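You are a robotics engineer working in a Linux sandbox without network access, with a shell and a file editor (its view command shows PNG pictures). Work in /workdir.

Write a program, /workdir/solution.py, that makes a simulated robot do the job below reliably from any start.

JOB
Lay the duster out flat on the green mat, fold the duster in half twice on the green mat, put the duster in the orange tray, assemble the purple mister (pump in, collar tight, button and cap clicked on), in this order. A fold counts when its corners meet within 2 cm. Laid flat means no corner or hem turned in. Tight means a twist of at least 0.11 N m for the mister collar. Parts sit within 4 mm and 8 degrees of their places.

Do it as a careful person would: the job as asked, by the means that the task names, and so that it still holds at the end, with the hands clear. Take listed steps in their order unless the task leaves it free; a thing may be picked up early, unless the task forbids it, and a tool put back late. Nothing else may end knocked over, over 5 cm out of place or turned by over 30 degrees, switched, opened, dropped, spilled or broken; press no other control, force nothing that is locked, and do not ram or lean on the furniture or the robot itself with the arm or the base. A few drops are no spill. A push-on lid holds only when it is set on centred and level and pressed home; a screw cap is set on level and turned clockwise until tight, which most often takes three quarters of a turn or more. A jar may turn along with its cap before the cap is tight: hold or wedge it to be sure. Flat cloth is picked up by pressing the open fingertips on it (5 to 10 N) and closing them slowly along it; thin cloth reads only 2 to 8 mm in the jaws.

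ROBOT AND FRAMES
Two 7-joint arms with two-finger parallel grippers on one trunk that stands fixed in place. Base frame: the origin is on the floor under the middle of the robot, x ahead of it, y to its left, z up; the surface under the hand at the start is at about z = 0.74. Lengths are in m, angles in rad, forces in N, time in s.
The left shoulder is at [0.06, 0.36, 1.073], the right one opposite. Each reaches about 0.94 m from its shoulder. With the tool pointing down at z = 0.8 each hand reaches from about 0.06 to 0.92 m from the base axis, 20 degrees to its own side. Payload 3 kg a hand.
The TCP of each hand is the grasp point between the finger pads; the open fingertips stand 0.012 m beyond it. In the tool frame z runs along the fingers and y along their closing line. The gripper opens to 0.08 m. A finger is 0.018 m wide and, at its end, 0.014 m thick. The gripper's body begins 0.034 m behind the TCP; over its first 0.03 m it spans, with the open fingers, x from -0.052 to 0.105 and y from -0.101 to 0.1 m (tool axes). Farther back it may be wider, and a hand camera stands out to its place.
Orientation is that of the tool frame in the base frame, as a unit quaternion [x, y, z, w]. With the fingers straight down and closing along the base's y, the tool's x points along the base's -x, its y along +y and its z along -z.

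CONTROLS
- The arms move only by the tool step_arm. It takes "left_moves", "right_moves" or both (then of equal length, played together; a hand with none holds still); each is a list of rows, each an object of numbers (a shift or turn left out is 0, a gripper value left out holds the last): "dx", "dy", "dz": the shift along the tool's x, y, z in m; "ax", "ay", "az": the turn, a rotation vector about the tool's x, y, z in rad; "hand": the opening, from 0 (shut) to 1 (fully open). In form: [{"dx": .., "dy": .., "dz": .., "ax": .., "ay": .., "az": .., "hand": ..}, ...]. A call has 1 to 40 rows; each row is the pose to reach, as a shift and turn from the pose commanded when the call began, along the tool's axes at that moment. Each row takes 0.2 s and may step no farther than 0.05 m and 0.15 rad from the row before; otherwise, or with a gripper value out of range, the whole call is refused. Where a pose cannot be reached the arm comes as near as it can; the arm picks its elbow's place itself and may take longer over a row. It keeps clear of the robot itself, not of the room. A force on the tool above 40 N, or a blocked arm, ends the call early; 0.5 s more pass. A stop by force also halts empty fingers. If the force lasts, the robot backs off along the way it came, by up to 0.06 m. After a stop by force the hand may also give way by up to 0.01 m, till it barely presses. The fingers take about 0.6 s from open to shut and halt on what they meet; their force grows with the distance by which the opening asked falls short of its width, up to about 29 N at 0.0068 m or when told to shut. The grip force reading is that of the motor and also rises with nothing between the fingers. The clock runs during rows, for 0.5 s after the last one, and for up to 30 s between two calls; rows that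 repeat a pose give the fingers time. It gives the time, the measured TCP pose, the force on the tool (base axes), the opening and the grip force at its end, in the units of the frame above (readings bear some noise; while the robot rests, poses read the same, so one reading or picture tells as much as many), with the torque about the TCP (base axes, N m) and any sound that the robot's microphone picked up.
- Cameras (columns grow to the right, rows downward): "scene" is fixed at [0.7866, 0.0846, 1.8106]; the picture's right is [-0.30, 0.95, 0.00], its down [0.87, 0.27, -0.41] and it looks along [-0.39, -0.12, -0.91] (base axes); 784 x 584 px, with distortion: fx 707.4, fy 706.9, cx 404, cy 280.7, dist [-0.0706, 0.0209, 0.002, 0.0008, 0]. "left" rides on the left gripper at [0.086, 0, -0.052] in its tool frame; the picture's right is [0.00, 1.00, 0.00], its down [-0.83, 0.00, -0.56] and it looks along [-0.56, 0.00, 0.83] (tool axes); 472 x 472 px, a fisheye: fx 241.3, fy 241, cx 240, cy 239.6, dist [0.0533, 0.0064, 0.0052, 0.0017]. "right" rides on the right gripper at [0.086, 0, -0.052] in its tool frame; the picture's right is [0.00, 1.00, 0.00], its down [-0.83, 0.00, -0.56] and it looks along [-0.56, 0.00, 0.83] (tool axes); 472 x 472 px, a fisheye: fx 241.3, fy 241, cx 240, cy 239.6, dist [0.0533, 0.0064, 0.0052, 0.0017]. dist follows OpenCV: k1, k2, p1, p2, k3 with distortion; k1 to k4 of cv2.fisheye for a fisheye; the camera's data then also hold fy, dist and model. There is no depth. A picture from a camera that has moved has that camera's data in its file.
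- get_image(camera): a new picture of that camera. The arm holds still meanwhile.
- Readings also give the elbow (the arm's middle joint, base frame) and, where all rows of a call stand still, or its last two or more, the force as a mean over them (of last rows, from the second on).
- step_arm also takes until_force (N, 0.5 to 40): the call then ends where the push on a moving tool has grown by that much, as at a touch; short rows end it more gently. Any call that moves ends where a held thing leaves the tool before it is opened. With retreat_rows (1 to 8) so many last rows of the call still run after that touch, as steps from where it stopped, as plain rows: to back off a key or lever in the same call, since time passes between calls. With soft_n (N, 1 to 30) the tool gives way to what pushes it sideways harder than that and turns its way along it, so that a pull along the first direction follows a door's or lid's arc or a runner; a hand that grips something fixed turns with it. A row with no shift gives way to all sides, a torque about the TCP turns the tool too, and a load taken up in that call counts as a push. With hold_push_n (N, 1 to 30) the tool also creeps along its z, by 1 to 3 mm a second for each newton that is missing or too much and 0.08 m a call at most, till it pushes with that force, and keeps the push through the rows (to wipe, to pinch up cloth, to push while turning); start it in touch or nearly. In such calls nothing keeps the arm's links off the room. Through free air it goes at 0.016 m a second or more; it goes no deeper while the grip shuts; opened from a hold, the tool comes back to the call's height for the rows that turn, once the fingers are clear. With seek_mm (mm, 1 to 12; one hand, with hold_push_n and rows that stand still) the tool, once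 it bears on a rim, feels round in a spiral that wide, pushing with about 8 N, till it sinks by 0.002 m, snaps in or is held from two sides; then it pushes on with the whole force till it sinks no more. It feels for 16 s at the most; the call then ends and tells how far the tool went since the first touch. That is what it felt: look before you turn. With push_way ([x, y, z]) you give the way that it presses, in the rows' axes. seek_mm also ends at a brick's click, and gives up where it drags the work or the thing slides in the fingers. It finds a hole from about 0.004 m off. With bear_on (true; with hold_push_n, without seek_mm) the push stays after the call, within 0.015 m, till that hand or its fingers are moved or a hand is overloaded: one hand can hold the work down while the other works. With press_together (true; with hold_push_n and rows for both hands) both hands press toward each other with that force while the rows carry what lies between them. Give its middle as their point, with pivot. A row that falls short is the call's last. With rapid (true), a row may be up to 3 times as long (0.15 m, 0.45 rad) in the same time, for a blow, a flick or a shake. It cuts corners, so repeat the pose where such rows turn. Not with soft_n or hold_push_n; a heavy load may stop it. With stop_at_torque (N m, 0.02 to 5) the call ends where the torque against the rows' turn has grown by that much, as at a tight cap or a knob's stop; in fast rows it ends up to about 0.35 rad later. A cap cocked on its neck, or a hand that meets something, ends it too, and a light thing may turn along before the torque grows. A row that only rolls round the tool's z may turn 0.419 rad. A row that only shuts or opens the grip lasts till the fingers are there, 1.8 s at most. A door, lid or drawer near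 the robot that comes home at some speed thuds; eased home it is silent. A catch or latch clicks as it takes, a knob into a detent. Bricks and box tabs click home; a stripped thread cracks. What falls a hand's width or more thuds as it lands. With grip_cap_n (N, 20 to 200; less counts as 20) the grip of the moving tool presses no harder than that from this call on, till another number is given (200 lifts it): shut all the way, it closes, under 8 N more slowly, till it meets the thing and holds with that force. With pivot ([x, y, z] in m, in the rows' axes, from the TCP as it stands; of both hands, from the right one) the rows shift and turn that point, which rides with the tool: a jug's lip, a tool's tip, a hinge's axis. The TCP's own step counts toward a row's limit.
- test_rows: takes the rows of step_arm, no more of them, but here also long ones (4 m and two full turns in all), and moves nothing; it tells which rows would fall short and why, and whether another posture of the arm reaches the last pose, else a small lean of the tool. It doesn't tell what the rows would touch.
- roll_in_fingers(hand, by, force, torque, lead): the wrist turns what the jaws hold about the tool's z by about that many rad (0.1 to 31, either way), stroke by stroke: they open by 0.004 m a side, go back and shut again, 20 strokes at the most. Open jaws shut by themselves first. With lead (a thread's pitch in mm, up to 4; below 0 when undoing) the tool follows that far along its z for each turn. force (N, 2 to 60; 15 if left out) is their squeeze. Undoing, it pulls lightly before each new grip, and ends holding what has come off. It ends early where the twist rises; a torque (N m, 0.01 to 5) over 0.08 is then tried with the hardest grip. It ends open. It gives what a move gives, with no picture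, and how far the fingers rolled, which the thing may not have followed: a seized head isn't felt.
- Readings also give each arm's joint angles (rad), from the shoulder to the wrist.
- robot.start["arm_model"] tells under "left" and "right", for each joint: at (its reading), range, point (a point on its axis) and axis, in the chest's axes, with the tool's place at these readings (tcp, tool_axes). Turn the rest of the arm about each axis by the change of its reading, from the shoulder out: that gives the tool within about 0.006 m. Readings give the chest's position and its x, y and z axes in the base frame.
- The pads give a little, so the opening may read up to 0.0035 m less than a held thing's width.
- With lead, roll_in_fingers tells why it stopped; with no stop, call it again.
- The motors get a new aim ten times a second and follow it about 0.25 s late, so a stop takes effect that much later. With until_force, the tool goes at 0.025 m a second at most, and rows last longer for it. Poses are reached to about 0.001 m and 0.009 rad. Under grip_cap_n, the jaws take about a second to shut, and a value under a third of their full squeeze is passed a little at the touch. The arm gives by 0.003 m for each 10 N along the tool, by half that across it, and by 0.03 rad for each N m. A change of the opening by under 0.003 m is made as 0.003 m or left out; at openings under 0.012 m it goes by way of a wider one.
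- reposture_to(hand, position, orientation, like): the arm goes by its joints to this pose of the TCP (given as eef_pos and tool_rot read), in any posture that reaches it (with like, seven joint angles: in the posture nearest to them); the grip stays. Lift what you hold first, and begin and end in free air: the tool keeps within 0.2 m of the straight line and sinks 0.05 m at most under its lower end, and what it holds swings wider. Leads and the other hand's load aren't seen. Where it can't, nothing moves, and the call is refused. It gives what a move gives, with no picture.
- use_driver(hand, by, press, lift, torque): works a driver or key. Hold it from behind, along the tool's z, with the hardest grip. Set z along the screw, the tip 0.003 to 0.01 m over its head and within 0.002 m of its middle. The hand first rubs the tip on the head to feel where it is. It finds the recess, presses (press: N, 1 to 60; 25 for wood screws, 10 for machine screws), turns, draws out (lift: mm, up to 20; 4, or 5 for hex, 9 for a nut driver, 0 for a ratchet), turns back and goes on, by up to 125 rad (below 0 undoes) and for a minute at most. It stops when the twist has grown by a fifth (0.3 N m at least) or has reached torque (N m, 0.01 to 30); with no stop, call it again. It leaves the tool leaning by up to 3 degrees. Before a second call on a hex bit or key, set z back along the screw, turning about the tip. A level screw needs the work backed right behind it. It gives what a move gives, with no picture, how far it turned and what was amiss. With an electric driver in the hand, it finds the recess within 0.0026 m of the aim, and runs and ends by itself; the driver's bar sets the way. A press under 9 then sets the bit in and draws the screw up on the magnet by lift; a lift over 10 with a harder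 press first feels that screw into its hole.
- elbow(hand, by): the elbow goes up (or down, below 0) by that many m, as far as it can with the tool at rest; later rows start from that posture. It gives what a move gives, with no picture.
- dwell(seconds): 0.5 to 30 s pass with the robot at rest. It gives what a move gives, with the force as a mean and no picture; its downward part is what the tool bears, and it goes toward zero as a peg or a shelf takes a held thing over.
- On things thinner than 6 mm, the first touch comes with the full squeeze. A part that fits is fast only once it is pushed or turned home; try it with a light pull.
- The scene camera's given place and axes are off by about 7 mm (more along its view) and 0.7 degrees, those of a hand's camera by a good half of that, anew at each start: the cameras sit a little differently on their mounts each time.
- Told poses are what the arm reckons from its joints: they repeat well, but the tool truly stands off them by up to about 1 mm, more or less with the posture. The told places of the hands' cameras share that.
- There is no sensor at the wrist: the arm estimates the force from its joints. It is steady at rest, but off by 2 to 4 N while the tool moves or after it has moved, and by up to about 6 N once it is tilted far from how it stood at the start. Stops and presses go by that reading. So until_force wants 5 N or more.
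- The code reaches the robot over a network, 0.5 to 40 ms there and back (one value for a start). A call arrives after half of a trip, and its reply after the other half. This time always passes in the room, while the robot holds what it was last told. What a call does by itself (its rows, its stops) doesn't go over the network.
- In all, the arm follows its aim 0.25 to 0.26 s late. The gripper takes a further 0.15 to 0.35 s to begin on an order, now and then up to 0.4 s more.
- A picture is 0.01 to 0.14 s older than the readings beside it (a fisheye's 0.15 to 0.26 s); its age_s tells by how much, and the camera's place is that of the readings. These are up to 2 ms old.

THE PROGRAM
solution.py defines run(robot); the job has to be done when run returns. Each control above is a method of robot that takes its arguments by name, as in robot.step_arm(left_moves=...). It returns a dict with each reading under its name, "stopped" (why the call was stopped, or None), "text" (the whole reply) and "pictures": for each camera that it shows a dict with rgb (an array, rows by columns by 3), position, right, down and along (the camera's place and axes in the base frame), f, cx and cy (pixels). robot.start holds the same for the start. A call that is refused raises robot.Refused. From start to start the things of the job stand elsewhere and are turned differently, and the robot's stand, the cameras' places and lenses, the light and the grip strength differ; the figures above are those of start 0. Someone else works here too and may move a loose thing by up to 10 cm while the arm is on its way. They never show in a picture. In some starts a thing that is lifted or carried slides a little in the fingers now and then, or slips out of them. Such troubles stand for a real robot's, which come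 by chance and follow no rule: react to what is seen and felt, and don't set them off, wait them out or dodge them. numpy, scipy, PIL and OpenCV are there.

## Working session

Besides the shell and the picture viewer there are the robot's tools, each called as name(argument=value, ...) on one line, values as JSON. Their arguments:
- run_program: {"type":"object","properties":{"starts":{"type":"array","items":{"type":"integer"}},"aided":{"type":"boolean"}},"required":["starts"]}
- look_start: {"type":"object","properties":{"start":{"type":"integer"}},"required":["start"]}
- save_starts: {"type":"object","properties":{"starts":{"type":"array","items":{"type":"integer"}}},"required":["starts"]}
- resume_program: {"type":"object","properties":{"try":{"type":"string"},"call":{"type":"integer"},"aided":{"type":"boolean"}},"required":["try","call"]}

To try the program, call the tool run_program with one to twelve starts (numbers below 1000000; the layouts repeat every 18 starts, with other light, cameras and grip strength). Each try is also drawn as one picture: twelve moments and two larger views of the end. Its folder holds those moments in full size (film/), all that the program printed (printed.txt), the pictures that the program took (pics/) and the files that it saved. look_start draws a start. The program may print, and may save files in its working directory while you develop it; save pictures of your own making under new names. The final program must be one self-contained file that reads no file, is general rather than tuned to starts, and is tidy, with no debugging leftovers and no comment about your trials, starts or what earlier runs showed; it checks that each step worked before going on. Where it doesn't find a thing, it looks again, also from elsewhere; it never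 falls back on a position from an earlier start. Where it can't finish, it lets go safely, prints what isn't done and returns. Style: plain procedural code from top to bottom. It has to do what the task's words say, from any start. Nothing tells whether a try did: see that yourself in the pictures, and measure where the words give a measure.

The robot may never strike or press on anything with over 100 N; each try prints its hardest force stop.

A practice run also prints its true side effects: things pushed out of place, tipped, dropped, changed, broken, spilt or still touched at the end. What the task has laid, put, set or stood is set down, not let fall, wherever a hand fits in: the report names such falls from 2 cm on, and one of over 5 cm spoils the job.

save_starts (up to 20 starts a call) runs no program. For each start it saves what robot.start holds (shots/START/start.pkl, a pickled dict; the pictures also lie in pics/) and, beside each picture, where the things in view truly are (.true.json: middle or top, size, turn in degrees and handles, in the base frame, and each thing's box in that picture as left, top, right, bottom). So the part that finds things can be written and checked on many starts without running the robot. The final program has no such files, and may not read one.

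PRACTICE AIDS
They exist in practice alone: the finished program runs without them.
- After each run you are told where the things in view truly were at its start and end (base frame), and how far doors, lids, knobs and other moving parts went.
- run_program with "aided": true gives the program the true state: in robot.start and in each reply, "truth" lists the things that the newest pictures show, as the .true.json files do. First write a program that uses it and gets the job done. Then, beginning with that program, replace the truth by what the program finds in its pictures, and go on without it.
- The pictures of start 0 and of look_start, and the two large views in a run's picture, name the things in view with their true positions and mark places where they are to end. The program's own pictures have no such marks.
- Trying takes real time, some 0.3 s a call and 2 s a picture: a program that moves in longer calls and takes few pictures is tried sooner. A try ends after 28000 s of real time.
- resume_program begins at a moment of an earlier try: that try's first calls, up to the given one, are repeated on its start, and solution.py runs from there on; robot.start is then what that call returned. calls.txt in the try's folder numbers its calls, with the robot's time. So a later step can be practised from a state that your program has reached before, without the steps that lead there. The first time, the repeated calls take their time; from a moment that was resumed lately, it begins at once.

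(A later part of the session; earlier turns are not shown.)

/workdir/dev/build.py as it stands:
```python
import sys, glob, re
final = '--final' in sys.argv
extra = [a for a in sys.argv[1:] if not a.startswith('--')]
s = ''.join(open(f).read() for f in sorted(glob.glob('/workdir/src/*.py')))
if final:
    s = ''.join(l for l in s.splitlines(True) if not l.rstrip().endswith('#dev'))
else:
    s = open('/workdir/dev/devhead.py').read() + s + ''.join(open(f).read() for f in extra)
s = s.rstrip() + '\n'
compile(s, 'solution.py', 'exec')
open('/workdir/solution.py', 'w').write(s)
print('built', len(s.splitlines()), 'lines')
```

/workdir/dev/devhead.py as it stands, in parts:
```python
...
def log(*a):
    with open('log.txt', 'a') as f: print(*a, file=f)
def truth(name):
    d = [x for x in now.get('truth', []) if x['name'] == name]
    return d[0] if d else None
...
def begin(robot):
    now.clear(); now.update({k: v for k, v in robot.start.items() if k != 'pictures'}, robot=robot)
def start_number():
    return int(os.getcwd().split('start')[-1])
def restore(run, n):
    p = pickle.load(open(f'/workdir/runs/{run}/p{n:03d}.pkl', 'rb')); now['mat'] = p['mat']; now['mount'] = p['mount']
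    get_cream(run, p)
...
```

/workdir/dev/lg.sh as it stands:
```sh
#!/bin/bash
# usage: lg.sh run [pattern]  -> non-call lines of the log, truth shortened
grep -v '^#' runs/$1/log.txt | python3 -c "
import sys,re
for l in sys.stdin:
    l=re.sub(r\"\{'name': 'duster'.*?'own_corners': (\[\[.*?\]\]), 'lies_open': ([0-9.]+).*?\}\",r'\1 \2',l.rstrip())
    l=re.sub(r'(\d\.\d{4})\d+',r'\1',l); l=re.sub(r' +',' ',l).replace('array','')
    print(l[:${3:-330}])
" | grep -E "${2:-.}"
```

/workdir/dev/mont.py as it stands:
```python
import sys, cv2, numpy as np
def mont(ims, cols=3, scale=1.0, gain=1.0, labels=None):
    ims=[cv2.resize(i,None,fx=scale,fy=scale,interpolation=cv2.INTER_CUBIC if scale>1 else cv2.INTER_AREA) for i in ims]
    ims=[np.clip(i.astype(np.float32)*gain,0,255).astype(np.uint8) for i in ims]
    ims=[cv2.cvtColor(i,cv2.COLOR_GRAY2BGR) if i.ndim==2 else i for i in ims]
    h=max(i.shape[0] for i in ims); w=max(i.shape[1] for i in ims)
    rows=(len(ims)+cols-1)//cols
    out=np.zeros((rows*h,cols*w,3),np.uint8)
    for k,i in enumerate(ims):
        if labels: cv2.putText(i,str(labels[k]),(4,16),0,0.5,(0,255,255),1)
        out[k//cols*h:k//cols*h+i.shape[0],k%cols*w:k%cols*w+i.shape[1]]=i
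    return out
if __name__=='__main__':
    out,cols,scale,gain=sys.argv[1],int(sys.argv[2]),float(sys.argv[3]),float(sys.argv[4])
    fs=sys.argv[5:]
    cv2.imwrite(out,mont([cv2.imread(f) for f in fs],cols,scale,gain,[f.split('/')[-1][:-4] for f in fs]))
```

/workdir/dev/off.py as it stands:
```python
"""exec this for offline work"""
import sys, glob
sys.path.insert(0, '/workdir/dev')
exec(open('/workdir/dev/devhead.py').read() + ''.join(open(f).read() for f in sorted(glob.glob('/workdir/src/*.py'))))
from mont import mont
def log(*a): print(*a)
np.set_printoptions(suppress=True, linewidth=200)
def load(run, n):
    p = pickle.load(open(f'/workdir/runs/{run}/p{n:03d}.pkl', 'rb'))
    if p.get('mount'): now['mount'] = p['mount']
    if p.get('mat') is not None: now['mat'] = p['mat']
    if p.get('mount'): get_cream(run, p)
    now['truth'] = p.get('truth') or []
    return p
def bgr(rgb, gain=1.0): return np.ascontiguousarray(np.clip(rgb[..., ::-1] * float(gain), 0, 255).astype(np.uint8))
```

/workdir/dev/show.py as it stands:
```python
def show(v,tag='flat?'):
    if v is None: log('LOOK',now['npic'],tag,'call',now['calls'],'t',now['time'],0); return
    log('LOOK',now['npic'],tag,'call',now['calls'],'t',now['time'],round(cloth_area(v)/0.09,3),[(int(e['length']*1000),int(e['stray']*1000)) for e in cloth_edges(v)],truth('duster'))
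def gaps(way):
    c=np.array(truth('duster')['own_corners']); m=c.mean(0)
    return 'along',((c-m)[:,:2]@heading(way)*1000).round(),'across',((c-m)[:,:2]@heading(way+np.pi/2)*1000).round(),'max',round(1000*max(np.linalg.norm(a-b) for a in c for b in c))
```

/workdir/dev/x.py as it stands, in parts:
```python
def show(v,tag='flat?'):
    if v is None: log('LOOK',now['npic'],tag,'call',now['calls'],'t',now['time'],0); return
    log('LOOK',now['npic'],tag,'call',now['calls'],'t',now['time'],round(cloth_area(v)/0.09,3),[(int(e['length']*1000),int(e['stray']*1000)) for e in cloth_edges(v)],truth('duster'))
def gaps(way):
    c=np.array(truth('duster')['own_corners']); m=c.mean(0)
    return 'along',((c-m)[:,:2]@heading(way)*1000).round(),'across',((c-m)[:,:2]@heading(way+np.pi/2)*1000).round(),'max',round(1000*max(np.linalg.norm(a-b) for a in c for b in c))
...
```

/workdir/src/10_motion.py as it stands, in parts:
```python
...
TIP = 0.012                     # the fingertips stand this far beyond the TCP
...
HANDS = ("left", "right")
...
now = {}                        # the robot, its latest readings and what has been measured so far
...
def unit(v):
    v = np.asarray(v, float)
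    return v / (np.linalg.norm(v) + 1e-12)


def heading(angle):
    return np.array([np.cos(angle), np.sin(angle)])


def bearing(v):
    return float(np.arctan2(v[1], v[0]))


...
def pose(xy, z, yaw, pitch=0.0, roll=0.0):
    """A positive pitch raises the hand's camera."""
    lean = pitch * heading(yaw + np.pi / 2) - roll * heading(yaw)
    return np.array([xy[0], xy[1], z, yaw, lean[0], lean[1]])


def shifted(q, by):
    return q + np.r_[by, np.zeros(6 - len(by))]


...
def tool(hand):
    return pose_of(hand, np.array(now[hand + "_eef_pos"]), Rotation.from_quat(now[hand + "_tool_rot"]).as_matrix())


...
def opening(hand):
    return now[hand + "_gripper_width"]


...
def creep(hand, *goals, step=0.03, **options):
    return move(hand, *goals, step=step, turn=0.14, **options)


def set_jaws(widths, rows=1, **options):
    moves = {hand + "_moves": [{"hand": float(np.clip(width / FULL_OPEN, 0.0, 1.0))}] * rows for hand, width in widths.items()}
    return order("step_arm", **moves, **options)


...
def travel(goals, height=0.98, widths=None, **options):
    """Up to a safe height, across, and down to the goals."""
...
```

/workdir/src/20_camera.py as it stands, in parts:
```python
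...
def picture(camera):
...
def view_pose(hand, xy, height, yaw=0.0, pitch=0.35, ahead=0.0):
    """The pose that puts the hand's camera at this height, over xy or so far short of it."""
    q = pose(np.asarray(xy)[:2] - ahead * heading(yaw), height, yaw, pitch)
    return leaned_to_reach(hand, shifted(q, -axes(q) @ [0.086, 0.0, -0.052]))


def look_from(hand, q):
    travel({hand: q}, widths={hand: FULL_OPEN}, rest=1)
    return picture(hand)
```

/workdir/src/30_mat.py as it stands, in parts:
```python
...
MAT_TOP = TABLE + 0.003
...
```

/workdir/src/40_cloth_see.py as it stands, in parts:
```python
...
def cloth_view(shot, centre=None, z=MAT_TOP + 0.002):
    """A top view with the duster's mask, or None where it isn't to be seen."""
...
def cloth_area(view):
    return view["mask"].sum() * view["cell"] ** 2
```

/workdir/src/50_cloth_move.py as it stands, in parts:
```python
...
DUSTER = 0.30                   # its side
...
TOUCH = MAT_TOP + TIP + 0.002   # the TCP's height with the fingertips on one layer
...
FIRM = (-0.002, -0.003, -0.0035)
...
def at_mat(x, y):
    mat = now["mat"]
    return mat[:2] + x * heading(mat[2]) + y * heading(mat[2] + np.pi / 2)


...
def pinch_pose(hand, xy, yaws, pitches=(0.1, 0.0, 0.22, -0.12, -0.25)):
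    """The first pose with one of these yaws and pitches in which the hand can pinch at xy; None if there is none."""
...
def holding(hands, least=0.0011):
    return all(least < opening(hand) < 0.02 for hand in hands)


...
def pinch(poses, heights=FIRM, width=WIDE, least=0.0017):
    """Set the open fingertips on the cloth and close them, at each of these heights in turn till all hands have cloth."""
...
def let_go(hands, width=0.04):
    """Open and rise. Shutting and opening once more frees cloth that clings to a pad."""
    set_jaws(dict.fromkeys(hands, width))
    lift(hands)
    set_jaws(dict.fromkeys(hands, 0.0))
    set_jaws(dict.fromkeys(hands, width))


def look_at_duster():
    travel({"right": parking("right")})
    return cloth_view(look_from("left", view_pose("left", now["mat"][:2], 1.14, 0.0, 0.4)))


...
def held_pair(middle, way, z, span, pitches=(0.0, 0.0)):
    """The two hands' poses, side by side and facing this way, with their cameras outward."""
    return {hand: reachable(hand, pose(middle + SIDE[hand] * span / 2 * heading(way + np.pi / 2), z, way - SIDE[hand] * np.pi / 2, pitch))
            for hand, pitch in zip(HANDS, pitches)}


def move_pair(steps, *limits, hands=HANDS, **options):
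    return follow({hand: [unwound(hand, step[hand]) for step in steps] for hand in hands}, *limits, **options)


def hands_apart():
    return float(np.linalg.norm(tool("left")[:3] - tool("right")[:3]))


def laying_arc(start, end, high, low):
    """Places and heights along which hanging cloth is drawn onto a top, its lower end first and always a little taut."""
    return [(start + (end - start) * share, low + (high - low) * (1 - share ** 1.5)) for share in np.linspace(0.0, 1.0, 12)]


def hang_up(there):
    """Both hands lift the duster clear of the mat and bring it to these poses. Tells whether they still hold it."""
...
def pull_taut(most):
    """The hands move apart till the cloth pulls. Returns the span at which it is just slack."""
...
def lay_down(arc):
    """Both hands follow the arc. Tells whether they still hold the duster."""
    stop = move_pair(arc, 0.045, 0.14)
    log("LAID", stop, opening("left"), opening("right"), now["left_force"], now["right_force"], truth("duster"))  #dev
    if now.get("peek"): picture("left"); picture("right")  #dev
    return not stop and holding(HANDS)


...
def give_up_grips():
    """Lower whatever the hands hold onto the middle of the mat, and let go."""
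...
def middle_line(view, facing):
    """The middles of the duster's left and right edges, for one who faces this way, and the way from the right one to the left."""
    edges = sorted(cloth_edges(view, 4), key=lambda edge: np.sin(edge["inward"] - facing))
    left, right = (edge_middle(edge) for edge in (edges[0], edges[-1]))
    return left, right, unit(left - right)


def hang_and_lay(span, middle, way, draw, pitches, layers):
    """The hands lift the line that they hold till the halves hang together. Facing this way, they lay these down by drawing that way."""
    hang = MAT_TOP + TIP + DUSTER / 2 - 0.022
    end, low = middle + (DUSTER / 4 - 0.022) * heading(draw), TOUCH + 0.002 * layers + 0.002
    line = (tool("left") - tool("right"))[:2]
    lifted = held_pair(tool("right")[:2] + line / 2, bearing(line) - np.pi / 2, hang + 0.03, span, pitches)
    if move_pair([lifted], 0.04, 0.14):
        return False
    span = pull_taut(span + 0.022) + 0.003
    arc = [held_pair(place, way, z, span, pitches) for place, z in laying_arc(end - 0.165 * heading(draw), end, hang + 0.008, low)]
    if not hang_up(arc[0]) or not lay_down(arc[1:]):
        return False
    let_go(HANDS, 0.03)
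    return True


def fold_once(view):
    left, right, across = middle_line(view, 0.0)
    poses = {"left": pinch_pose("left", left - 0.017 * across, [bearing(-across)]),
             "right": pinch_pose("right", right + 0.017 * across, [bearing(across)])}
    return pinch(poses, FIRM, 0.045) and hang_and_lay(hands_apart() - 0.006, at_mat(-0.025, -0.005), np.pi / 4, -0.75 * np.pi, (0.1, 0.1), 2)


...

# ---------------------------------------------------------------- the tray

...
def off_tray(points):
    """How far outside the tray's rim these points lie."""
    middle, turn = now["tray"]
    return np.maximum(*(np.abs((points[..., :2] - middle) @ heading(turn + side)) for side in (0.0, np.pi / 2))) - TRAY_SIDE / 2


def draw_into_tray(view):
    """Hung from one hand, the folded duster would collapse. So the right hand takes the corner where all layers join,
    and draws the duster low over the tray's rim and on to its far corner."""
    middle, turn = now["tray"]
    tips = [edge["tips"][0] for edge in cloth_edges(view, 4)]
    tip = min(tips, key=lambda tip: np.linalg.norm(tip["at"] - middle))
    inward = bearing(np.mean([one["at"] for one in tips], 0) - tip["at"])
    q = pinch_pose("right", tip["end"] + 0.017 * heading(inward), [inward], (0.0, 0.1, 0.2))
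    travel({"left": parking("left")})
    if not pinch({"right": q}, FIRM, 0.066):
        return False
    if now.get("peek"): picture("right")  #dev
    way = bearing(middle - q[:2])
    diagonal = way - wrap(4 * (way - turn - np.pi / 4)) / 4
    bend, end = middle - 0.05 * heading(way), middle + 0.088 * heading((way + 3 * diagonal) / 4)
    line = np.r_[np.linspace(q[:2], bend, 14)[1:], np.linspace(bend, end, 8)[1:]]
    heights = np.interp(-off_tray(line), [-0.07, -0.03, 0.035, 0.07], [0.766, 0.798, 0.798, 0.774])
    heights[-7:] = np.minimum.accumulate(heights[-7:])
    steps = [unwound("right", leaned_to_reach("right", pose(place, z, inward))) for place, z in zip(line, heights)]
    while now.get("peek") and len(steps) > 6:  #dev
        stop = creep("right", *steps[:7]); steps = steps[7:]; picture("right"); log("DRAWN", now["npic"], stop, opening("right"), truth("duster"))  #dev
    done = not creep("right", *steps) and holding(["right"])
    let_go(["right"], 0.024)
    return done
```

View /workdir/v/a.png

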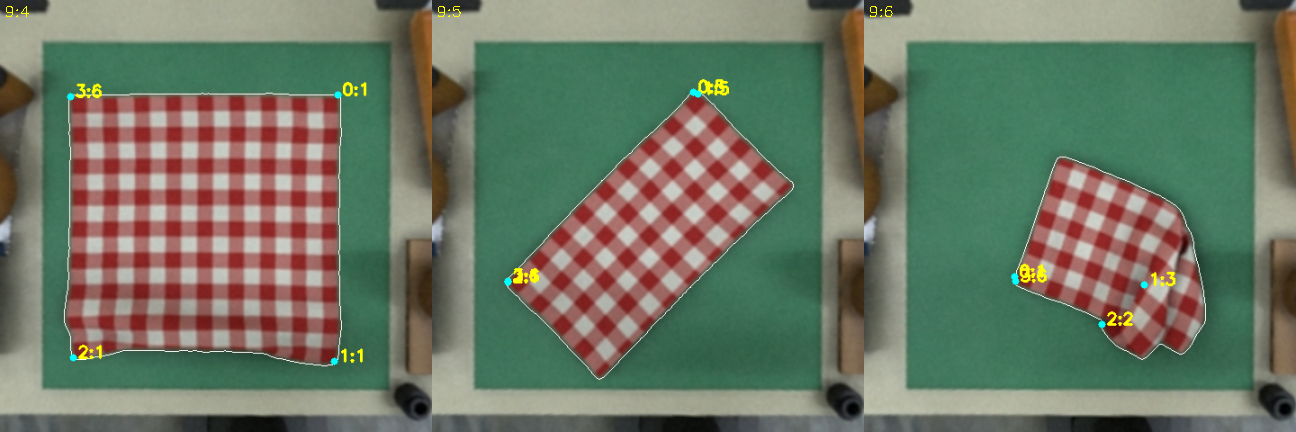

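```bash
cd /workdir
cat > dev/e32.py <<'E'
def quick(robot):
    begin(robot); restore('050_start%d'%start_number(),12)
    now['tray']=(np.array([0.7646,-0.209]),0.157); now['bottle']=np.array([0.5408,-0.1372,0.874,0.0,0.0,1.0])
    v=cloth_view(picture('left')); show(v)
    fold_once(v)
    v=look_at_duster(); show(v,'fold1')
    return v
def run(robot):
    view=quick(robot)
    left, right, across = middle_line(view, -np.pi / 4)
    ridge = pinch_pose("left", left - 0.018 * across, [bearing(-across)], (-0.55,))
    fold = pinch_pose("right", right + 0.012 * across, [bearing(across)], (-0.33,))
    travel({"left": shifted(ridge, np.r_[0.04 * across, 0.035]), "right": shifted(fold, [0, 0, 0.06])}, widths={"left": 0.08})
    picture('left')
    pinch({"right": fold}, FIRM, 0.045)
    for h in (0.04,0.072,0.09,0.105,0.12,0.135):
        creep("right", shifted(fold, [0, 0, h]),rest=2); picture('left'); log('TENT',h,now['npic'],opening('right'),truth('duster'))
    picture('right')
    for h in (0.1,0.07):
        creep("right", shifted(fold, [0, 0, h]),rest=2); picture('left'); log('TENT',h,now['npic'],opening('right'),truth('duster'))
E
cat dev/show.py dev/mh.py dev/e32.py > dev/x.py; python3 dev/build.py dev/x.py; cat dev/raw.py
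```

```text
built 1857 lines
exec(open('/workdir/dev/off.py').read())
# raw.py cols scale flip run:n,n ...
ims=[];lab=[]
for a in sys.argv[4:]:
    run,ns=a.split(':')
    for n in ns.split(','):
        if not os.path.exists(f'/workdir/runs/{run}/p{int(n):03d}.pkl'): continue
        p=load(run,int(n)); im=bgr(p['rgb'],min(2.0,210/np.percentile(p['rgb'],97)))
        d=truth('duster')
        if d and p['camera']!='scene':
            for i,c in enumerate(d['own_corners']):
                q=project(p,np.array(c)); 
                if np.abs(q).max()<2000: cv2.circle(im,tuple(int(x) for x in q),4,[(255,255,0),(0,255,255),(255,0,0),(0,255,0)][i],-1)
        if sys.argv[3]=='1': im=np.ascontiguousarray(im[::-1,::-1])
        ims.append(im); lab.append(f'{run[9:]}:{n}')
cv2.imwrite('/workdir/v/a.png',mont(ims,int(sys.argv[1]),float(sys.argv[2]),1,lab))
```

resume_program(try="050_start9", call=153, aided=true)

```text
start 9: the program ran to its end; ended at 287 s after 47 calls; force stops 0; side effects: duster is still touched; picture: runs/053_start9/film.png
truly, at the start (base frame, m): duster middle [0.632, 0.084, 0.76], its own corners [[0.596, 0.028, 0.744], [0.551, 0.072, 0.774], [0.686, 0.109, 0.744], [0.741, 0.04, 0.744]], 24% lying open; green mat top [0.625, 0.118, 0.743], turned 90.0 degrees; duster tray top [0.766, -0.209, 0.744], turned -81.0 degrees; mister pump middle [0.559, -0.285, 0.817], turned -90.0 degrees; mister collar middle [0.422, -0.099, 0.752], turned 136.0 degrees; spray button middle [0.459, -0.221, 0.756], turned 178.0 degrees; mister cap middle [0.508, -0.305, 0.762], turned -110.0 degrees; salt pot middle [0.555, -0.375, 0.767], turned 90.0 degrees; turmeric pot middle [0.475, -0.375, 0.767], turned 90.0 degrees; coriander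 pot middle [0.635, -0.375, 0.767], turned 90.0 degrees; pepper pot middle [0.555, -0.457, 0.767], turned 90.0 degrees; cardamom pot middle [0.475, -0.457, 0.767], turned 90.0 degrees; mister bottle middle [0.54, -0.138, 0.81], turned -90.0 degrees; chilli pot middle [0.635, -0.457, 0.767], turned 90.0 degrees; mister board middle [0.525, -0.2, 0.786], turned -90.0 degrees; cumin pot middle [0.715, -0.375, 0.767], turned 90.0 degrees
truly, at the end (base frame, m): duster middle [0.575, 0.085, 0.762], its own corners [[0.652, 0.1, 0.745], [0.67, 0.069, 0.749], [0.549, 0.19, 0.744], [0.556, 0.187, 0.747]], 23% lying open; green mat top [0.625, 0.118, 0.743], turned 90.0 degrees; duster tray top [0.766, -0.209, 0.744], turned -81.0 degrees; mister pump middle [0.559, -0.285, 0.817], turned -90.0 degrees; mister collar middle [0.422, -0.099, 0.752], turned 136.0 degrees; spray button middle [0.459, -0.221, 0.756], turned 178.0 degrees; mister cap middle [0.508, -0.305, 0.762], turned -110.0 degrees; blue tape gun middle [0.618, 0.384, 0.769], turned 0.0 degrees; mister bottle middle [0.54, -0.138, 0.81], turned -90.0 degrees; mister board middle [0.525, -0.2, 0.786], turned -90.0 degrees; mango pickle tub middle [0.772, 0.517, 0.774], turned -90.0 degrees; brown carton right top flap middle [0.67, 0.54, 0.744], turned to -0.0 degrees (shut 90.0, open 0.0); orange tray middle [0.766, -0.209, 0.757], turned -81.0 degrees; brown carton right wall middle [0.585, 0.54, 0.744], turned to 2.0 degrees (shut 90.0, open 0.0); brown carton back top flap middle [0.674, 0.57, 0.751], turned to 0.0 degrees (shut 90.0, open 0.0); brown carton back wall middle [0.585, 0.57, 0.751], turned to 178.0 degrees (shut 90.0, open 0.0)
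truly, parts that move: brown carton right wall turns from 90 (shut) to 0 (open) degrees: 2 at the start, 2 to 2 on the way, 2 at the end; brown carton right top flap turns from 90 (shut) to 0 (open) degrees: -0 at the start, -0 to -0 on the way, -0 at the end; brown carton right bottom flap turns from 90 (shut) to 0 (open) degrees: -0 at the start, -0 to -0 on the way, -0 at the end; brown carton back wall turns from 90 (shut) to 0 (open) degrees: 178 at the start, 178 to 178 on the way, 178 at the end; brown carton back bottom flap turns from 90 (shut) to 0 (open) degrees: 0 at the start, 0 to 0 on the way, 0 at the end; brown carton back top flap turns from 90 (shut) to 0 (open) degrees: 0 at the start, 0 to 0 on the way, 0 at the end
```

```bash
cd /workdir; bash dev/lg.sh 053_start9 'TENT|PINCH|LOOK' 200; python3 dev/raw.py 3 1.0 0 053_start9:4,5,6,7,8,9
```

```text
LOOK 1 flat? call 1 t 230.2 0.975 [(305, 4), (303, 2), (295, 8), (296, 17)] [[0.758, -0.018, 0.744], [0.462, -0.014, 0.744], [0.466, 0.276, 0.744], [0.756, 0.279, 0.749]] 0.96
PINCH -0.002 [('left', 0.7572, 0.0026, 5.4), ('right', 0.7574, 0.0026, 2.0)]
LOOK 2 fold1 call 22 t 264.1 0.52 [(153, 4), (307, 2), (152, 3), (306, 3)] [[0.76, 0.07, 0.748], [0.758, 0.065, 0.748], [0.548, 0.275, 0.744], [0.55, 0.275, 0.75]] 0.51
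PINCH -0.002 [('right', 0.7591, 0.0042, 5.2)]
TENT 0.04 4 0.0021 [[0.744, 0.068, 0.748], [0.747, 0.062, 0.749], [0.544, 0.261, 0.744], [0.545, 0.255, 0.751]] 0.46
TENT 0.072 5 0.0021 [[0.726, 0.068, 0.748], [0.728, 0.062, 0.749], [0.544, 0.245, 0.744], [0.545, 0.239, 0.75]] 0.4
TENT 0.09 6 0.0021 [[0.712, 0.072, 0.746], [0.715, 0.064, 0.749], [0.546, 0.23, 0.744], [0.549, 0.224, 0.75]] 0.36
TENT 0.105 7 0.0021 [[0.698, 0.083, 0.746], [0.704, 0.066, 0.749], [0.548, 0.22, 0.744], [0.551, 0.213, 0.748]] 0.31
TENT 0.12 8 0.0021 [[0.674, 0.094, 0.745], [0.687, 0.068, 0.749], [0.548, 0.207, 0.744], [0.553, 0.201, 0.747]] 0.26
TENT 0.135 9 0.0021 [[0.652, 0.1, 0.745], [0.67, 0.069, 0.749], [0.55, 0.19, 0.744], [0.556, 0.184, 0.746]] 0.21
TENT 0.1 11 0.0021 [[0.652, 0.099, 0.745], [0.67, 0.069, 0.749], [0.549, 0.19, 0.744], [0.556, 0.187, 0.748]] 0.22
TENT 0.07 12 0.0021 [[0.652, 0.1, 0.745], [0.67, 0.069, 0.749], [0.549, 0.19, 0.744], [0.556, 0.187, 0.747]] 0.23
```

View /workdir/v/a.png

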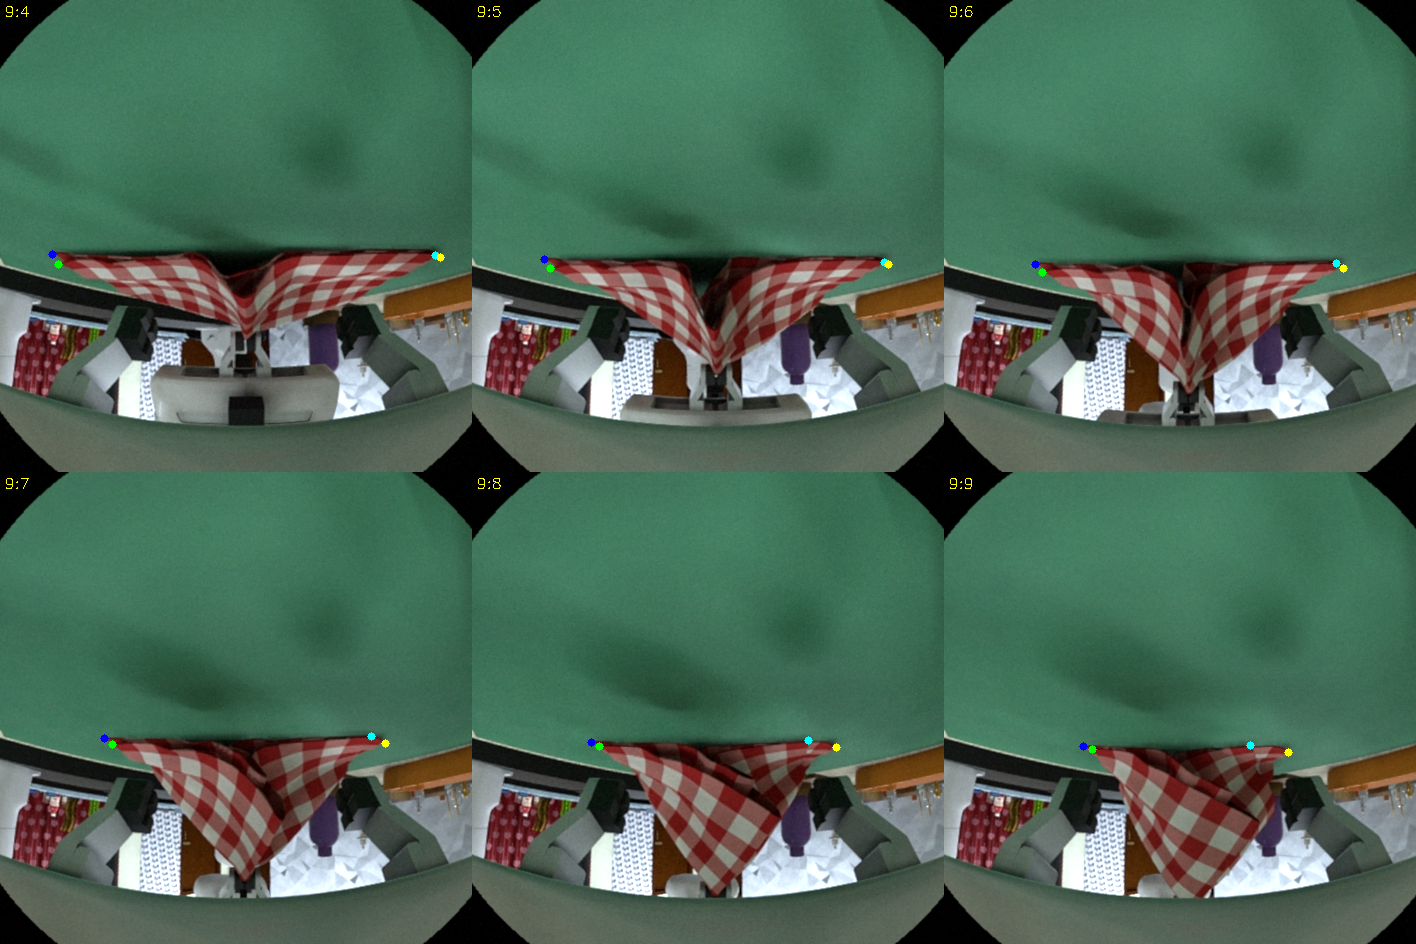

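```bash
cd /workdir; cat > dev/t30.py <<'E'
exec(open('/workdir/dev/off.py').read())
run=sys.argv[1]; ims=[]
for n in map(int,sys.argv[2].split(',')):
    p=load(run,n); im=p['rgb'].astype(np.float32)
    im=(255*(np.clip(im/np.percentile(im,98),0,1))**0.55)
    x0,x1,y0,y1=map(int,sys.argv[3].split(','))
    im=bgr(im)[y0:y1,x0:x1][::-1,::-1]
    ims.append(cv2.resize(im,None,fx=3,fy=3,interpolation=cv2.INTER_CUBIC))
cv2.imwrite('/workdir/v/a.png',np.hstack(ims))
E
python3 dev/t30.py 053_start9 4,5,6 165,315,235,400
```

```text
(no output)
```

View /workdir/v/a.png

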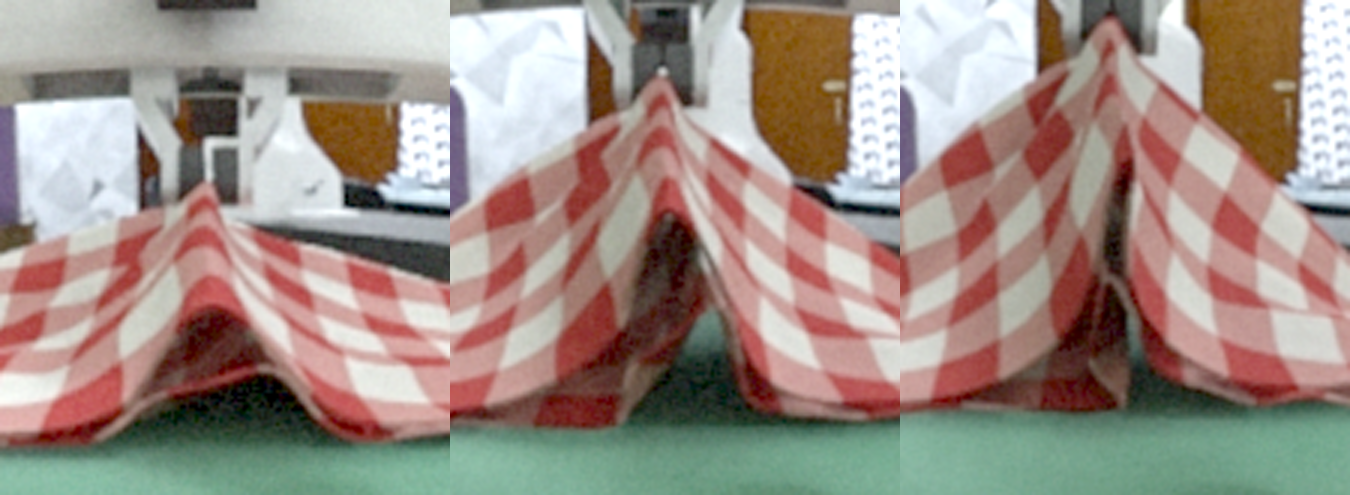

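```bash
cd /workdir; python3 - <<'E'
s=open('dev/e32.py').read()
a=s.index("    for h in (0.04")
s=s[:a]+'''    o=fold[:2]; yaw=fold[3]
    for h,pitch,fw in ((0.06,-0.33,0),(0.06,-0.05,0),(0.06,0.25,0),(0.08,0.25,0),(0.08,0.25,-0.02),(0.08,-0.33,-0.02)):
        creep("right", pose(o+fw*across,fold[2]+h,yaw,pitch),rest=2); picture('left'); log('TENT',h,now['npic'],opening('right'),truth('duster'))
'''
open('dev/e33.py','w').write(s)
E
cat dev/show.py dev/mh.py dev/e33.py > dev/x.py; python3 dev/build.py dev/x.py
sed -i 's/^cv2.imwrite.*/cv2.imwrite("\/workdir\/v\/a.png",np.vstack([np.hstack(ims[i:i+3]) for i in range(0,len(ims),3)]))/' dev/t30.py
```

```text
built 1855 lines
```

resume_program(try="050_start9", call=153, aided=true)

```text
start 9: the program ran to its end; ended at 290 s after 42 calls; force stops 0; side effects: duster is still touched; picture: runs/054_start9/film.png
truly, at the start (base frame, m): duster middle [0.632, 0.084, 0.76], its own corners [[0.596, 0.028, 0.744], [0.551, 0.072, 0.774], [0.686, 0.109, 0.744], [0.741, 0.04, 0.744]], 24% lying open; green mat top [0.625, 0.118, 0.743], turned 90.0 degrees; duster tray top [0.766, -0.209, 0.744], turned -81.0 degrees; mister pump middle [0.559, -0.285, 0.817], turned -90.0 degrees; mister collar middle [0.422, -0.099, 0.752], turned 136.0 degrees; spray button middle [0.459, -0.221, 0.756], turned 178.0 degrees; mister cap middle [0.508, -0.305, 0.762], turned -110.0 degrees; salt pot middle [0.555, -0.375, 0.767], turned 90.0 degrees; turmeric pot middle [0.475, -0.375, 0.767], turned 90.0 degrees; coriander pot middle [0.635, -0.375, 0.767], turned 90.0 degrees; pepper pot middle [0.555, -0.457, 0.767], turned 90.0 degrees; cardamom pot middle [0.475, -0.457, 0.767], turned 90.0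 degrees; mister bottle middle [0.54, -0.138, 0.81], turned -90.0 degrees; chilli pot middle [0.635, -0.457, 0.767], turned 90.0 degrees; mister board middle [0.525, -0.2, 0.786], turned -90.0 degrees; cumin pot middle [0.715, -0.375, 0.767], turned 90.0 degrees
truly, at the end (base frame, m): duster middle [0.575, 0.089, 0.766], its own corners [[0.697, 0.07, 0.746], [0.704, 0.066, 0.749], [0.529, 0.21, 0.744], [0.534, 0.204, 0.749]], 35% lying open; green mat top [0.625, 0.118, 0.743], turned 90.0 degrees; duster tray top [0.766, -0.209, 0.744], turned -81.0 degrees; mister pump middle [0.559, -0.285, 0.817], turned -90.0 degrees; mister collar middle [0.422, -0.099, 0.752], turned 136.0 degrees; spray button middle [0.459, -0.221, 0.756], turned 178.0 degrees; mister cap middle [0.508, -0.305, 0.762], turned -110.0 degrees; mister bottle middle [0.54, -0.138, 0.81], turned -90.0 degrees; blue tape gun middle [0.618, 0.384, 0.769], turned 0.0 degrees; mister board middle [0.525, -0.2, 0.786], turned -90.0 degrees; mango pickle tub middle [0.772, 0.517, 0.774], turned -90.0 degrees; brown carton right top flap middle [0.67, 0.54, 0.744], turned to -0.0 degrees (shut 90.0, open 0.0); orange tray middle [0.766, -0.209, 0.757], turned -81.0 degrees; brown carton right wall middle [0.585, 0.54, 0.744], turned to 2.0 degrees (shut 90.0, open 0.0); brown carton back top flap middle [0.674, 0.57, 0.751], turned to 0.0 degrees (shut 90.0, open 0.0); brown carton back wall middle [0.585, 0.57, 0.751], turned to 178.0 degrees (shut 90.0, open 0.0)
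truly, parts that move: brown carton right wall turns from 90 (shut) to 0 (open) degrees: 2 at the start, 2 to 2 on the way, 2 at the end; brown carton right top flap turns from 90 (shut) to 0 (open) degrees: -0 at the start, -0 to -0 on the way, -0 at the end; brown carton right bottom flap turns from 90 (shut) to 0 (open) degrees: -0 at the start, -0 to -0 on the way, -0 at the end; brown carton back wall turns from 90 (shut) to 0 (open) degrees: 178 at the start, 178 to 178 on the way, 178 at the end; brown carton back bottom flap turns from 90 (shut) to 0 (open) degrees: 0 at the start, 0 to 0 on the way, 0 at the end; brown carton back top flap turns from 90 (shut) to 0 (open) degrees: 0 at the start, 0 to 0 on the way, 0 at the end
```

```bash
cd /workdir; bash dev/lg.sh 054_start9 'TENT|PINCH' 200; python3 dev/t30.py 054_start9 4,5,6,7,8,9 165,315,235,385
```

```text
PINCH -0.002 [('left', 0.7571, 0.0051, 7.2), ('right', 0.7574, 0.0024, 3.9)]
PINCH -0.002 [('right', 0.759, 0.0042, 5.5)]
TENT 0.06 4 0.0019 [[0.734, 0.069, 0.746], [0.74, 0.064, 0.749], [0.538, 0.251, 0.744], [0.544, 0.244, 0.75]] 0.44
TENT 0.06 5 0.0019 [[0.73, 0.07, 0.746], [0.737, 0.065, 0.749], [0.539, 0.246, 0.744], [0.544, 0.239, 0.75]] 0.43
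TENT 0.06 6 0.0019 [[0.724, 0.07, 0.746], [0.731, 0.066, 0.749], [0.538, 0.24, 0.744], [0.543, 0.233, 0.75]] 0.42
TENT 0.08 7 0.0019 [[0.712, 0.069, 0.746], [0.718, 0.064, 0.749], [0.531, 0.225, 0.744], [0.537, 0.219, 0.749]] 0.37
TENT 0.08 8 0.0019 [[0.697, 0.07, 0.746], [0.704, 0.066, 0.749], [0.529, 0.211, 0.744], [0.534, 0.204, 0.749]] 0.36
TENT 0.08 9 0.0019 [[0.697, 0.07, 0.746], [0.704, 0.066, 0.749], [0.529, 0.21, 0.744], [0.534, 0.204, 0.749]] 0.35
```

View /workdir/v/a.png

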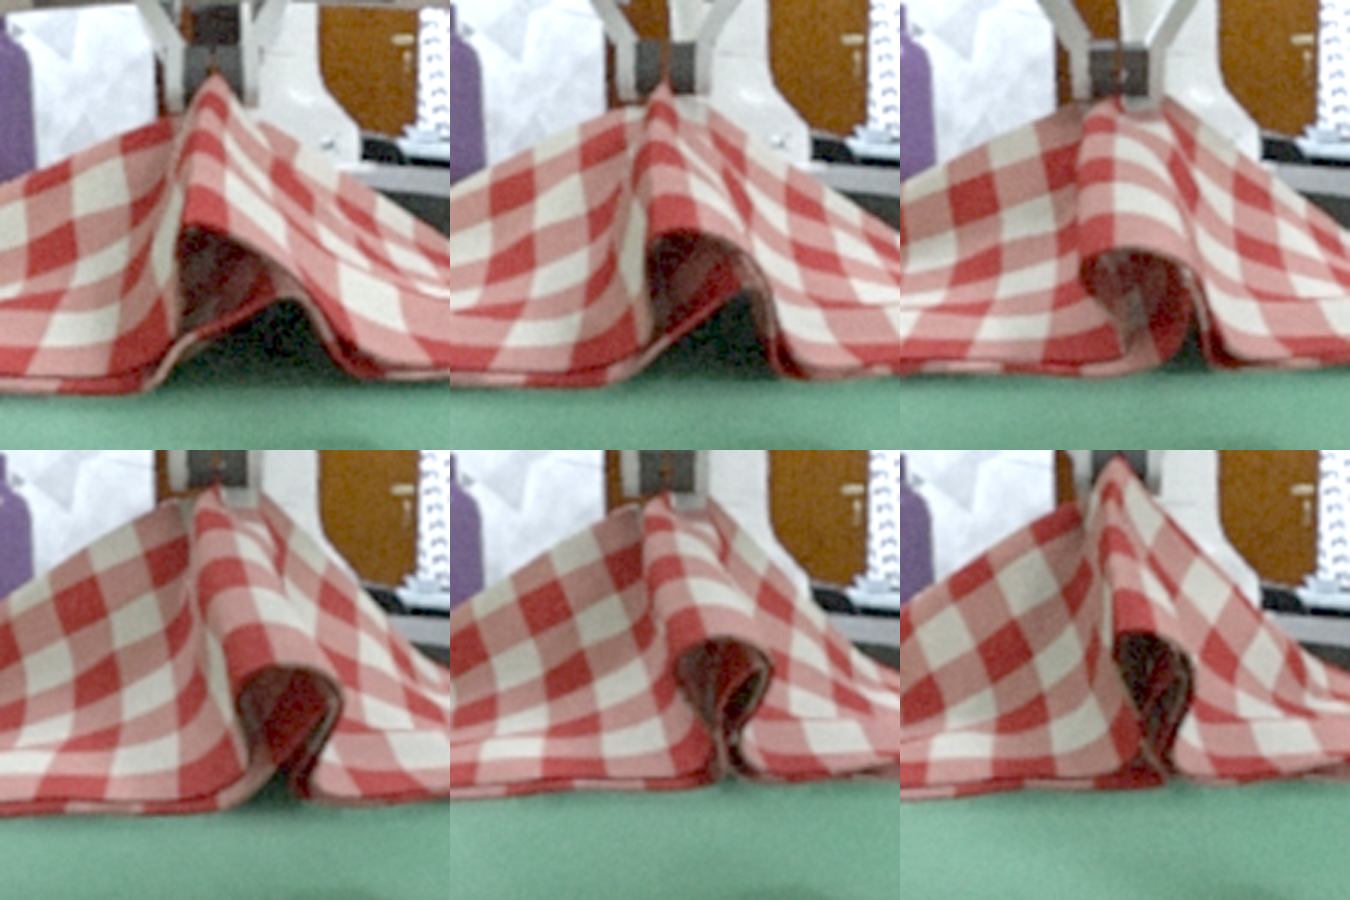

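```bash
cd /workdir; python3 - <<'E'
p='src/50_cloth_move.py'; s=open(p).read()
a=s.index("def hang_and_lay("); b=s.index("# ---------------------------------------------------------------- the tray")
s=s[:a]+'''def hang_and_lay(middle, way, draw, pitches, depths, layers):
    """The hands lift the line that they hold, so deep under its crest, till the halves hang together.
    Facing this way, they lay these down by drawing that way."""
    hang, low = MAT_TOP + TIP + DUSTER / 2 - depths[1], TOUCH + 0.002 * layers + 0.002
    extra = depths[0] - depths[1]

    def pair(place, facing, z, span):
        poses = held_pair(place, facing, z, span, pitches)
        sunk = min(extra, z - low)
        return dict(poses, left=shifted(poses["left"], np.r_[(sunk - extra) * heading(draw), -sunk]))

    line = (tool("left") - tool("right"))[:2]
    if move_pair([pair(tool("right")[:2] + line / 2, bearing(line) - np.pi / 2, hang + 0.03, max(0.115, np.linalg.norm(line) - 0.006))], 0.04, 0.14):
        return False
    span = pull_taut(hands_apart() + 0.024) + 0.003 - extra ** 2 / DUSTER
    end = middle + (DUSTER / 4 - depths[1]) * heading(draw)
    arc = [pair(place, way, z, span) for place, z in laying_arc(end - 0.165 * heading(draw), end, hang + 0.008, low)]
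    if not hang_up(arc[0]) or not lay_down(arc[1:]):
        return False
    let_go(HANDS, 0.03)
    return True


def fold_once(view):
    left, right, across = middle_line(view, 0.0)
    poses = {"left": pinch_pose("left", left - 0.017 * across, [bearing(-across)]),
             "right": pinch_pose("right", right + 0.017 * across, [bearing(across)])}
    return pinch(poses, FIRM, 0.045) and hang_and_lay(at_mat(-0.025, -0.005), np.pi / 4, -0.75 * np.pi, (0.1, 0.1), (0.022, 0.022), 2)


def fold_again(view):
    """A pinch takes the top layer only. So the right hand lifts and tilts the first fold, which raises both layers
    in a loop at the open edge, and the left hand takes this loop by its neck."""
    left, right, across = middle_line(view, -np.pi / 4)
    neck = pinch_pose("left", left - 0.034 * across, [bearing(-across)], (-0.48,))
    fold = pinch_pose("right", right + 0.012 * across, [bearing(across)], (-0.33,))
    if neck is None or fold is None:
        return False
    if travel({"left": shifted(neck, np.r_[0.06 * across, 0.06]), "right": shifted(fold, [0, 0, 0.06])}, widths={"left": 0.056}):
        return False
    steps = [pose(fold[:2], fold[2] + up, fold[3], pitch) for up, pitch in ((0.06, -0.33), (0.06, 0.25), (0.055, -0.33))]
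    if not pinch({"right": fold}, FIRM, 0.045) or creep("right", *steps):
        return False
    if now.get("peek"): picture("left"); log("TENT", now["npic"], truth("duster"))  #dev
    if creep("left", shifted(neck, np.r_[0.012 * across, 0.05]), shifted(neck, [0, 0, 0.008]), rest=1):
        return False
    if now.get("peek"): picture("left")  #dev
    set_jaws({"left": 0.0})
    if now.get("peek"): picture("left"); log("NECK", now["npic"], opening("left"), truth("duster"))  #dev
    middle = at_mat(np.clip(now["tray"][0][0] - now["mat"][0] - 0.17, -0.03, 0.05), -0.02)
    way = bearing(now["tray"][0] - middle) + np.pi / 4
    return holding(HANDS) and hang_and_lay(middle, way, way, (-0.18, -0.33), (0.036, 0.022), 4)


'''+s[b:]
s=s.replace('''    heights = np.interp(-off_tray(line)''','''    line = np.array([place + unit(place - now["bottle"][:2]) * max(0.0, 0.15 - np.linalg.norm(place - now["bottle"][:2])) for place in line])
    heights = np.interp(-off_tray(line)''')
open(p,'w').write(s)
s=open('dev/e32.py').read()
s=s[:s.index('def run')]+'''def run(robot):
    v=quick(robot); now['peek']=1
    if not fold_again(v):
        log('RESULT MISS fold2'); give_up_grips(); show(look_at_duster()); return
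    v=look_at_duster(); show(v,'fold2')
    log('RESULT fold2',now['npic'],'call',now['calls'],*gaps(bearing(now['tray'][0]-now['mat'][:2])+np.pi/4))
    if cloth_area(v)>0.03: return
    if not draw_into_tray(v): log('RESULT MISS carry')
    t=now['tray'][0]
    p=look_from('right',view_pose('right',t,1.0,0.0,0.4,0.03)); log('RESULT tray',now['npic'],*gaps(0),truth('duster'))
'''
open('dev/e34.py','w').write(s)
E
cat dev/show.py dev/mh.py dev/e34.py > dev/x.py; python3 dev/build.py dev/x.py
```

```text
built 1864 lines
```

resume_program(try="050_start9", call=153, aided=true)

```text
start 9: the program ran to its end; ended at 339 s after 73 calls; force stops 0; side effects: none; picture: runs/055_start9/film.png
truly, at the start (base frame, m): duster middle [0.632, 0.084, 0.76], its own corners [[0.596, 0.028, 0.744], [0.551, 0.072, 0.774], [0.686, 0.109, 0.744], [0.741, 0.04, 0.744]], 24% lying open; green mat top [0.625, 0.118, 0.743], turned 90.0 degrees; duster tray top [0.766, -0.209, 0.744], turned -81.0 degrees; mister pump middle [0.559, -0.285, 0.817], turned -90.0 degrees; mister collar middle [0.422, -0.099, 0.752], turned 136.0 degrees; spray button middle [0.459, -0.221, 0.756], turned 178.0 degrees; mister cap middle [0.508, -0.305, 0.762], turned -110.0 degrees; salt pot middle [0.555, -0.375, 0.767], turned 90.0 degrees; turmeric pot middle [0.475, -0.375, 0.767], turned 90.0 degrees; coriander pot middle [0.635, -0.375, 0.767], turned 90.0 degrees; pepper pot middle [0.555, -0.457, 0.767], turned 90.0 degrees; cardamom pot middle [0.475, -0.457, 0.767], turned 90.0 degrees; mister bottle middle [0.54, -0.138, 0.81], turned -90.0 degrees; chilli pot middle [0.635, -0.457, 0.767], turned 90.0 degrees; mister board middle [0.525, -0.2, 0.786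], turned -90.0 degrees; cumin pot middle [0.715, -0.375, 0.767], turned 90.0 degrees
truly, at the end (base frame, m): duster middle [0.786, -0.201, 0.753], its own corners [[0.726, -0.115, 0.756], [0.707, -0.135, 0.745], [0.73, -0.125, 0.751], [0.744, -0.124, 0.752]], 25% lying open; green mat top [0.625, 0.118, 0.743], turned 90.0 degrees; duster tray top [0.766, -0.209, 0.744], turned -81.0 degrees; mister pump middle [0.559, -0.285, 0.817], turned -90.0 degrees; mister collar middle [0.422, -0.099, 0.752], turned 136.0 degrees; spray button middle [0.459, -0.221, 0.756], turned 178.0 degrees; mister cap middle [0.508, -0.305, 0.762], turned -110.0 degrees; orange tray middle [0.766, -0.209, 0.757], turned -81.0 degrees; spice spoon middle [0.786, -0.38, 0.779], turned -90.0 degrees; cumin pot middle [0.715, -0.375, 0.767], turned 90.0 degrees; spoon rest middle [0.785, -0.415, 0.753], turned -90.0 degrees; coriander pot middle [0.635, -0.375, 0.767], turned 90.0 degrees; spice spoon middle [0.786, -0.45, 0.779], turned -90.0 degrees; mister bottle middle [0.54, -0.138, 0.81], turned -90.0 degrees; mister board middle [0.525, -0.2, 0.786], turned -90.0 degrees; salt pot middle [0.555, -0.375, 0.767], turned 90.0 degrees
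truly, parts that move: brown carton right wall turns from 90 (shut) to 0 (open) degrees: 2 at the start, 2 to 2 on the way, 2 at the end; brown carton right top flap turns from 90 (shut) to 0 (open) degrees: -0 at the start, -0 to -0 on the way, -0 at the end; brown carton right bottom flap turns from 90 (shut) to 0 (open) degrees: -0 at the start, -0 to -0 on the way, -0 at the end; brown carton back wall turns from 90 (shut) to 0 (open) degrees: 178 at the start, 178 to 178 on the way, 178 at the end; brown carton back bottom flap turns from 90 (shut) to 0 (open) degrees: 0 at the start, 0 to 0 on the way, 0 at the end; brown carton back top flap turns from 90 (shut) to 0 (open) degrees: 0 at the start, 0 to 0 on the way, 0 at the end; brown carton front bottom flap turns from 90 (shut) to 0 (open) degrees: 0 at the start, 0 to 0 on the way, 0 at the end; brown carton left bottom flap turns from 90 (shut) to 0 (open) degrees: 0 at the start, 0 to 0 on the way, 0 at the end
```

```bash
cd /workdir; bash dev/lg.sh 055_start9 . 200; python3 dev/raw.py 4 0.72 1 055_start9:3,4,5,6,7,8,9,10,11,12,13,14
```

```text
LOOK 1 flat? call 1 t 230.2 0.975 [(305, 4), (303, 2), (295, 8), (296, 16)] [[0.758, -0.018, 0.744], [0.462, -0.014, 0.744], [0.466, 0.276, 0.744], [0.756, 0.279, 0.749]] 0.96
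PINCH -0.002 [('left', 0.7571, 0.0024, 5.1), ('right', 0.7574, 0.0026, 3.9)]
TAUT 0.259 0.2722 [0.8, -3.2, 0.2] [-0.4, 2.9, -0.5] 0.0024 0.0026
READY None 0.0024 0.0026 [[0.791, 0.096, 0.746], [0.785, 0.092, 0.747], [0.577, 0.3, 0.745], [0.584, 0.306, 0.746]] 0.09
LAID None 0.0024 0.0026 [1.8, 0.4, 0.8] [-0.8, 0.8, -0.7] [[0.76, 0.07, 0.749], [0.758, 0.065, 0.748], [0.549, 0.277, 0.744], [0.55, 0.276, 0.75]] 0.48
LOOK 2 fold1 call 22 t 264.3 0.518 [(153, 3), (305, 3), (152, 2), (305, 3)] [[0.76, 0.069, 0.749], [0.758, 0.065, 0.748], [0.549, 0.277, 0.744], [0.55, 0.275, 0.749]] 0.51
PINCH -0.002 [('right', 0.7589, 0.0019, 4.7)]
TENT 3 [[0.729, 0.067, 0.748], [0.733, 0.063, 0.749], [0.541, 0.245, 0.744], [0.541, 0.238, 0.75]] 0.42
NECK 5 0.0038 [[0.729, 0.07, 0.747], [0.732, 0.063, 0.749], [0.556, 0.24, 0.744], [0.562, 0.234, 0.748]] 0.41
TAUT 0.1157 0.1266 [-1.9, -0.4, 0.5] [1.9, 1.4, -1.5] 0.0037 0.0019
READY None 0.0037 0.0019 [[0.509, 0.196, 0.744], [0.503, 0.179, 0.746], [0.49, 0.206, 0.744], [0.482, 0.21, 0.751]] 0.09
LAID None 0.0042 0.0019 [-1.7, 0.4, 6.3] [0.6, 1.5, -0.1] [[0.546, 0.192, 0.744], [0.52, 0.181, 0.744], [0.546, 0.197, 0.745], [0.55, 0.195, 0.752]] 0.24
LOOK 8 fold2 call 52 t 310.2 0.281 [(145, 5), (157, 6), (224, 108)] [[0.548, 0.192, 0.744], [0.521, 0.181, 0.744], [0.548, 0.197, 0.745], [0.552, 0.195, 0.751]] 0.27
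RESULT fold2 8 call 52 along [ 5. -16. 3. 8.] across [ 3. -17. 7. 7.] max 35
PINCH -0.002 [('right', 0.7573, 0.0032, 3.4)]
DRAWN 10 None 0.003 [[0.596, 0.08, 0.744], [0.571, 0.061, 0.744], [0.596, 0.072, 0.747], [0.603, 0.071, 0.75]] 0.23
DRAWN 11 None 0.003 [[0.68, -0.022, 0.744], [0.656, -0.037, 0.744], [0.683, -0.029, 0.746], [0.695, -0.031, 0.747]] 0.22
RESULT tray 12 along [ -1. -20. 3. 17.] across [ 10. -10. -0. 1.] max 39 [[0.726, -0.115, 0.756], [0.707, -0.135, 0.745], [0.73, -0.125, 0.751], [0.744, -0.124, 0.752]] 0.25
```

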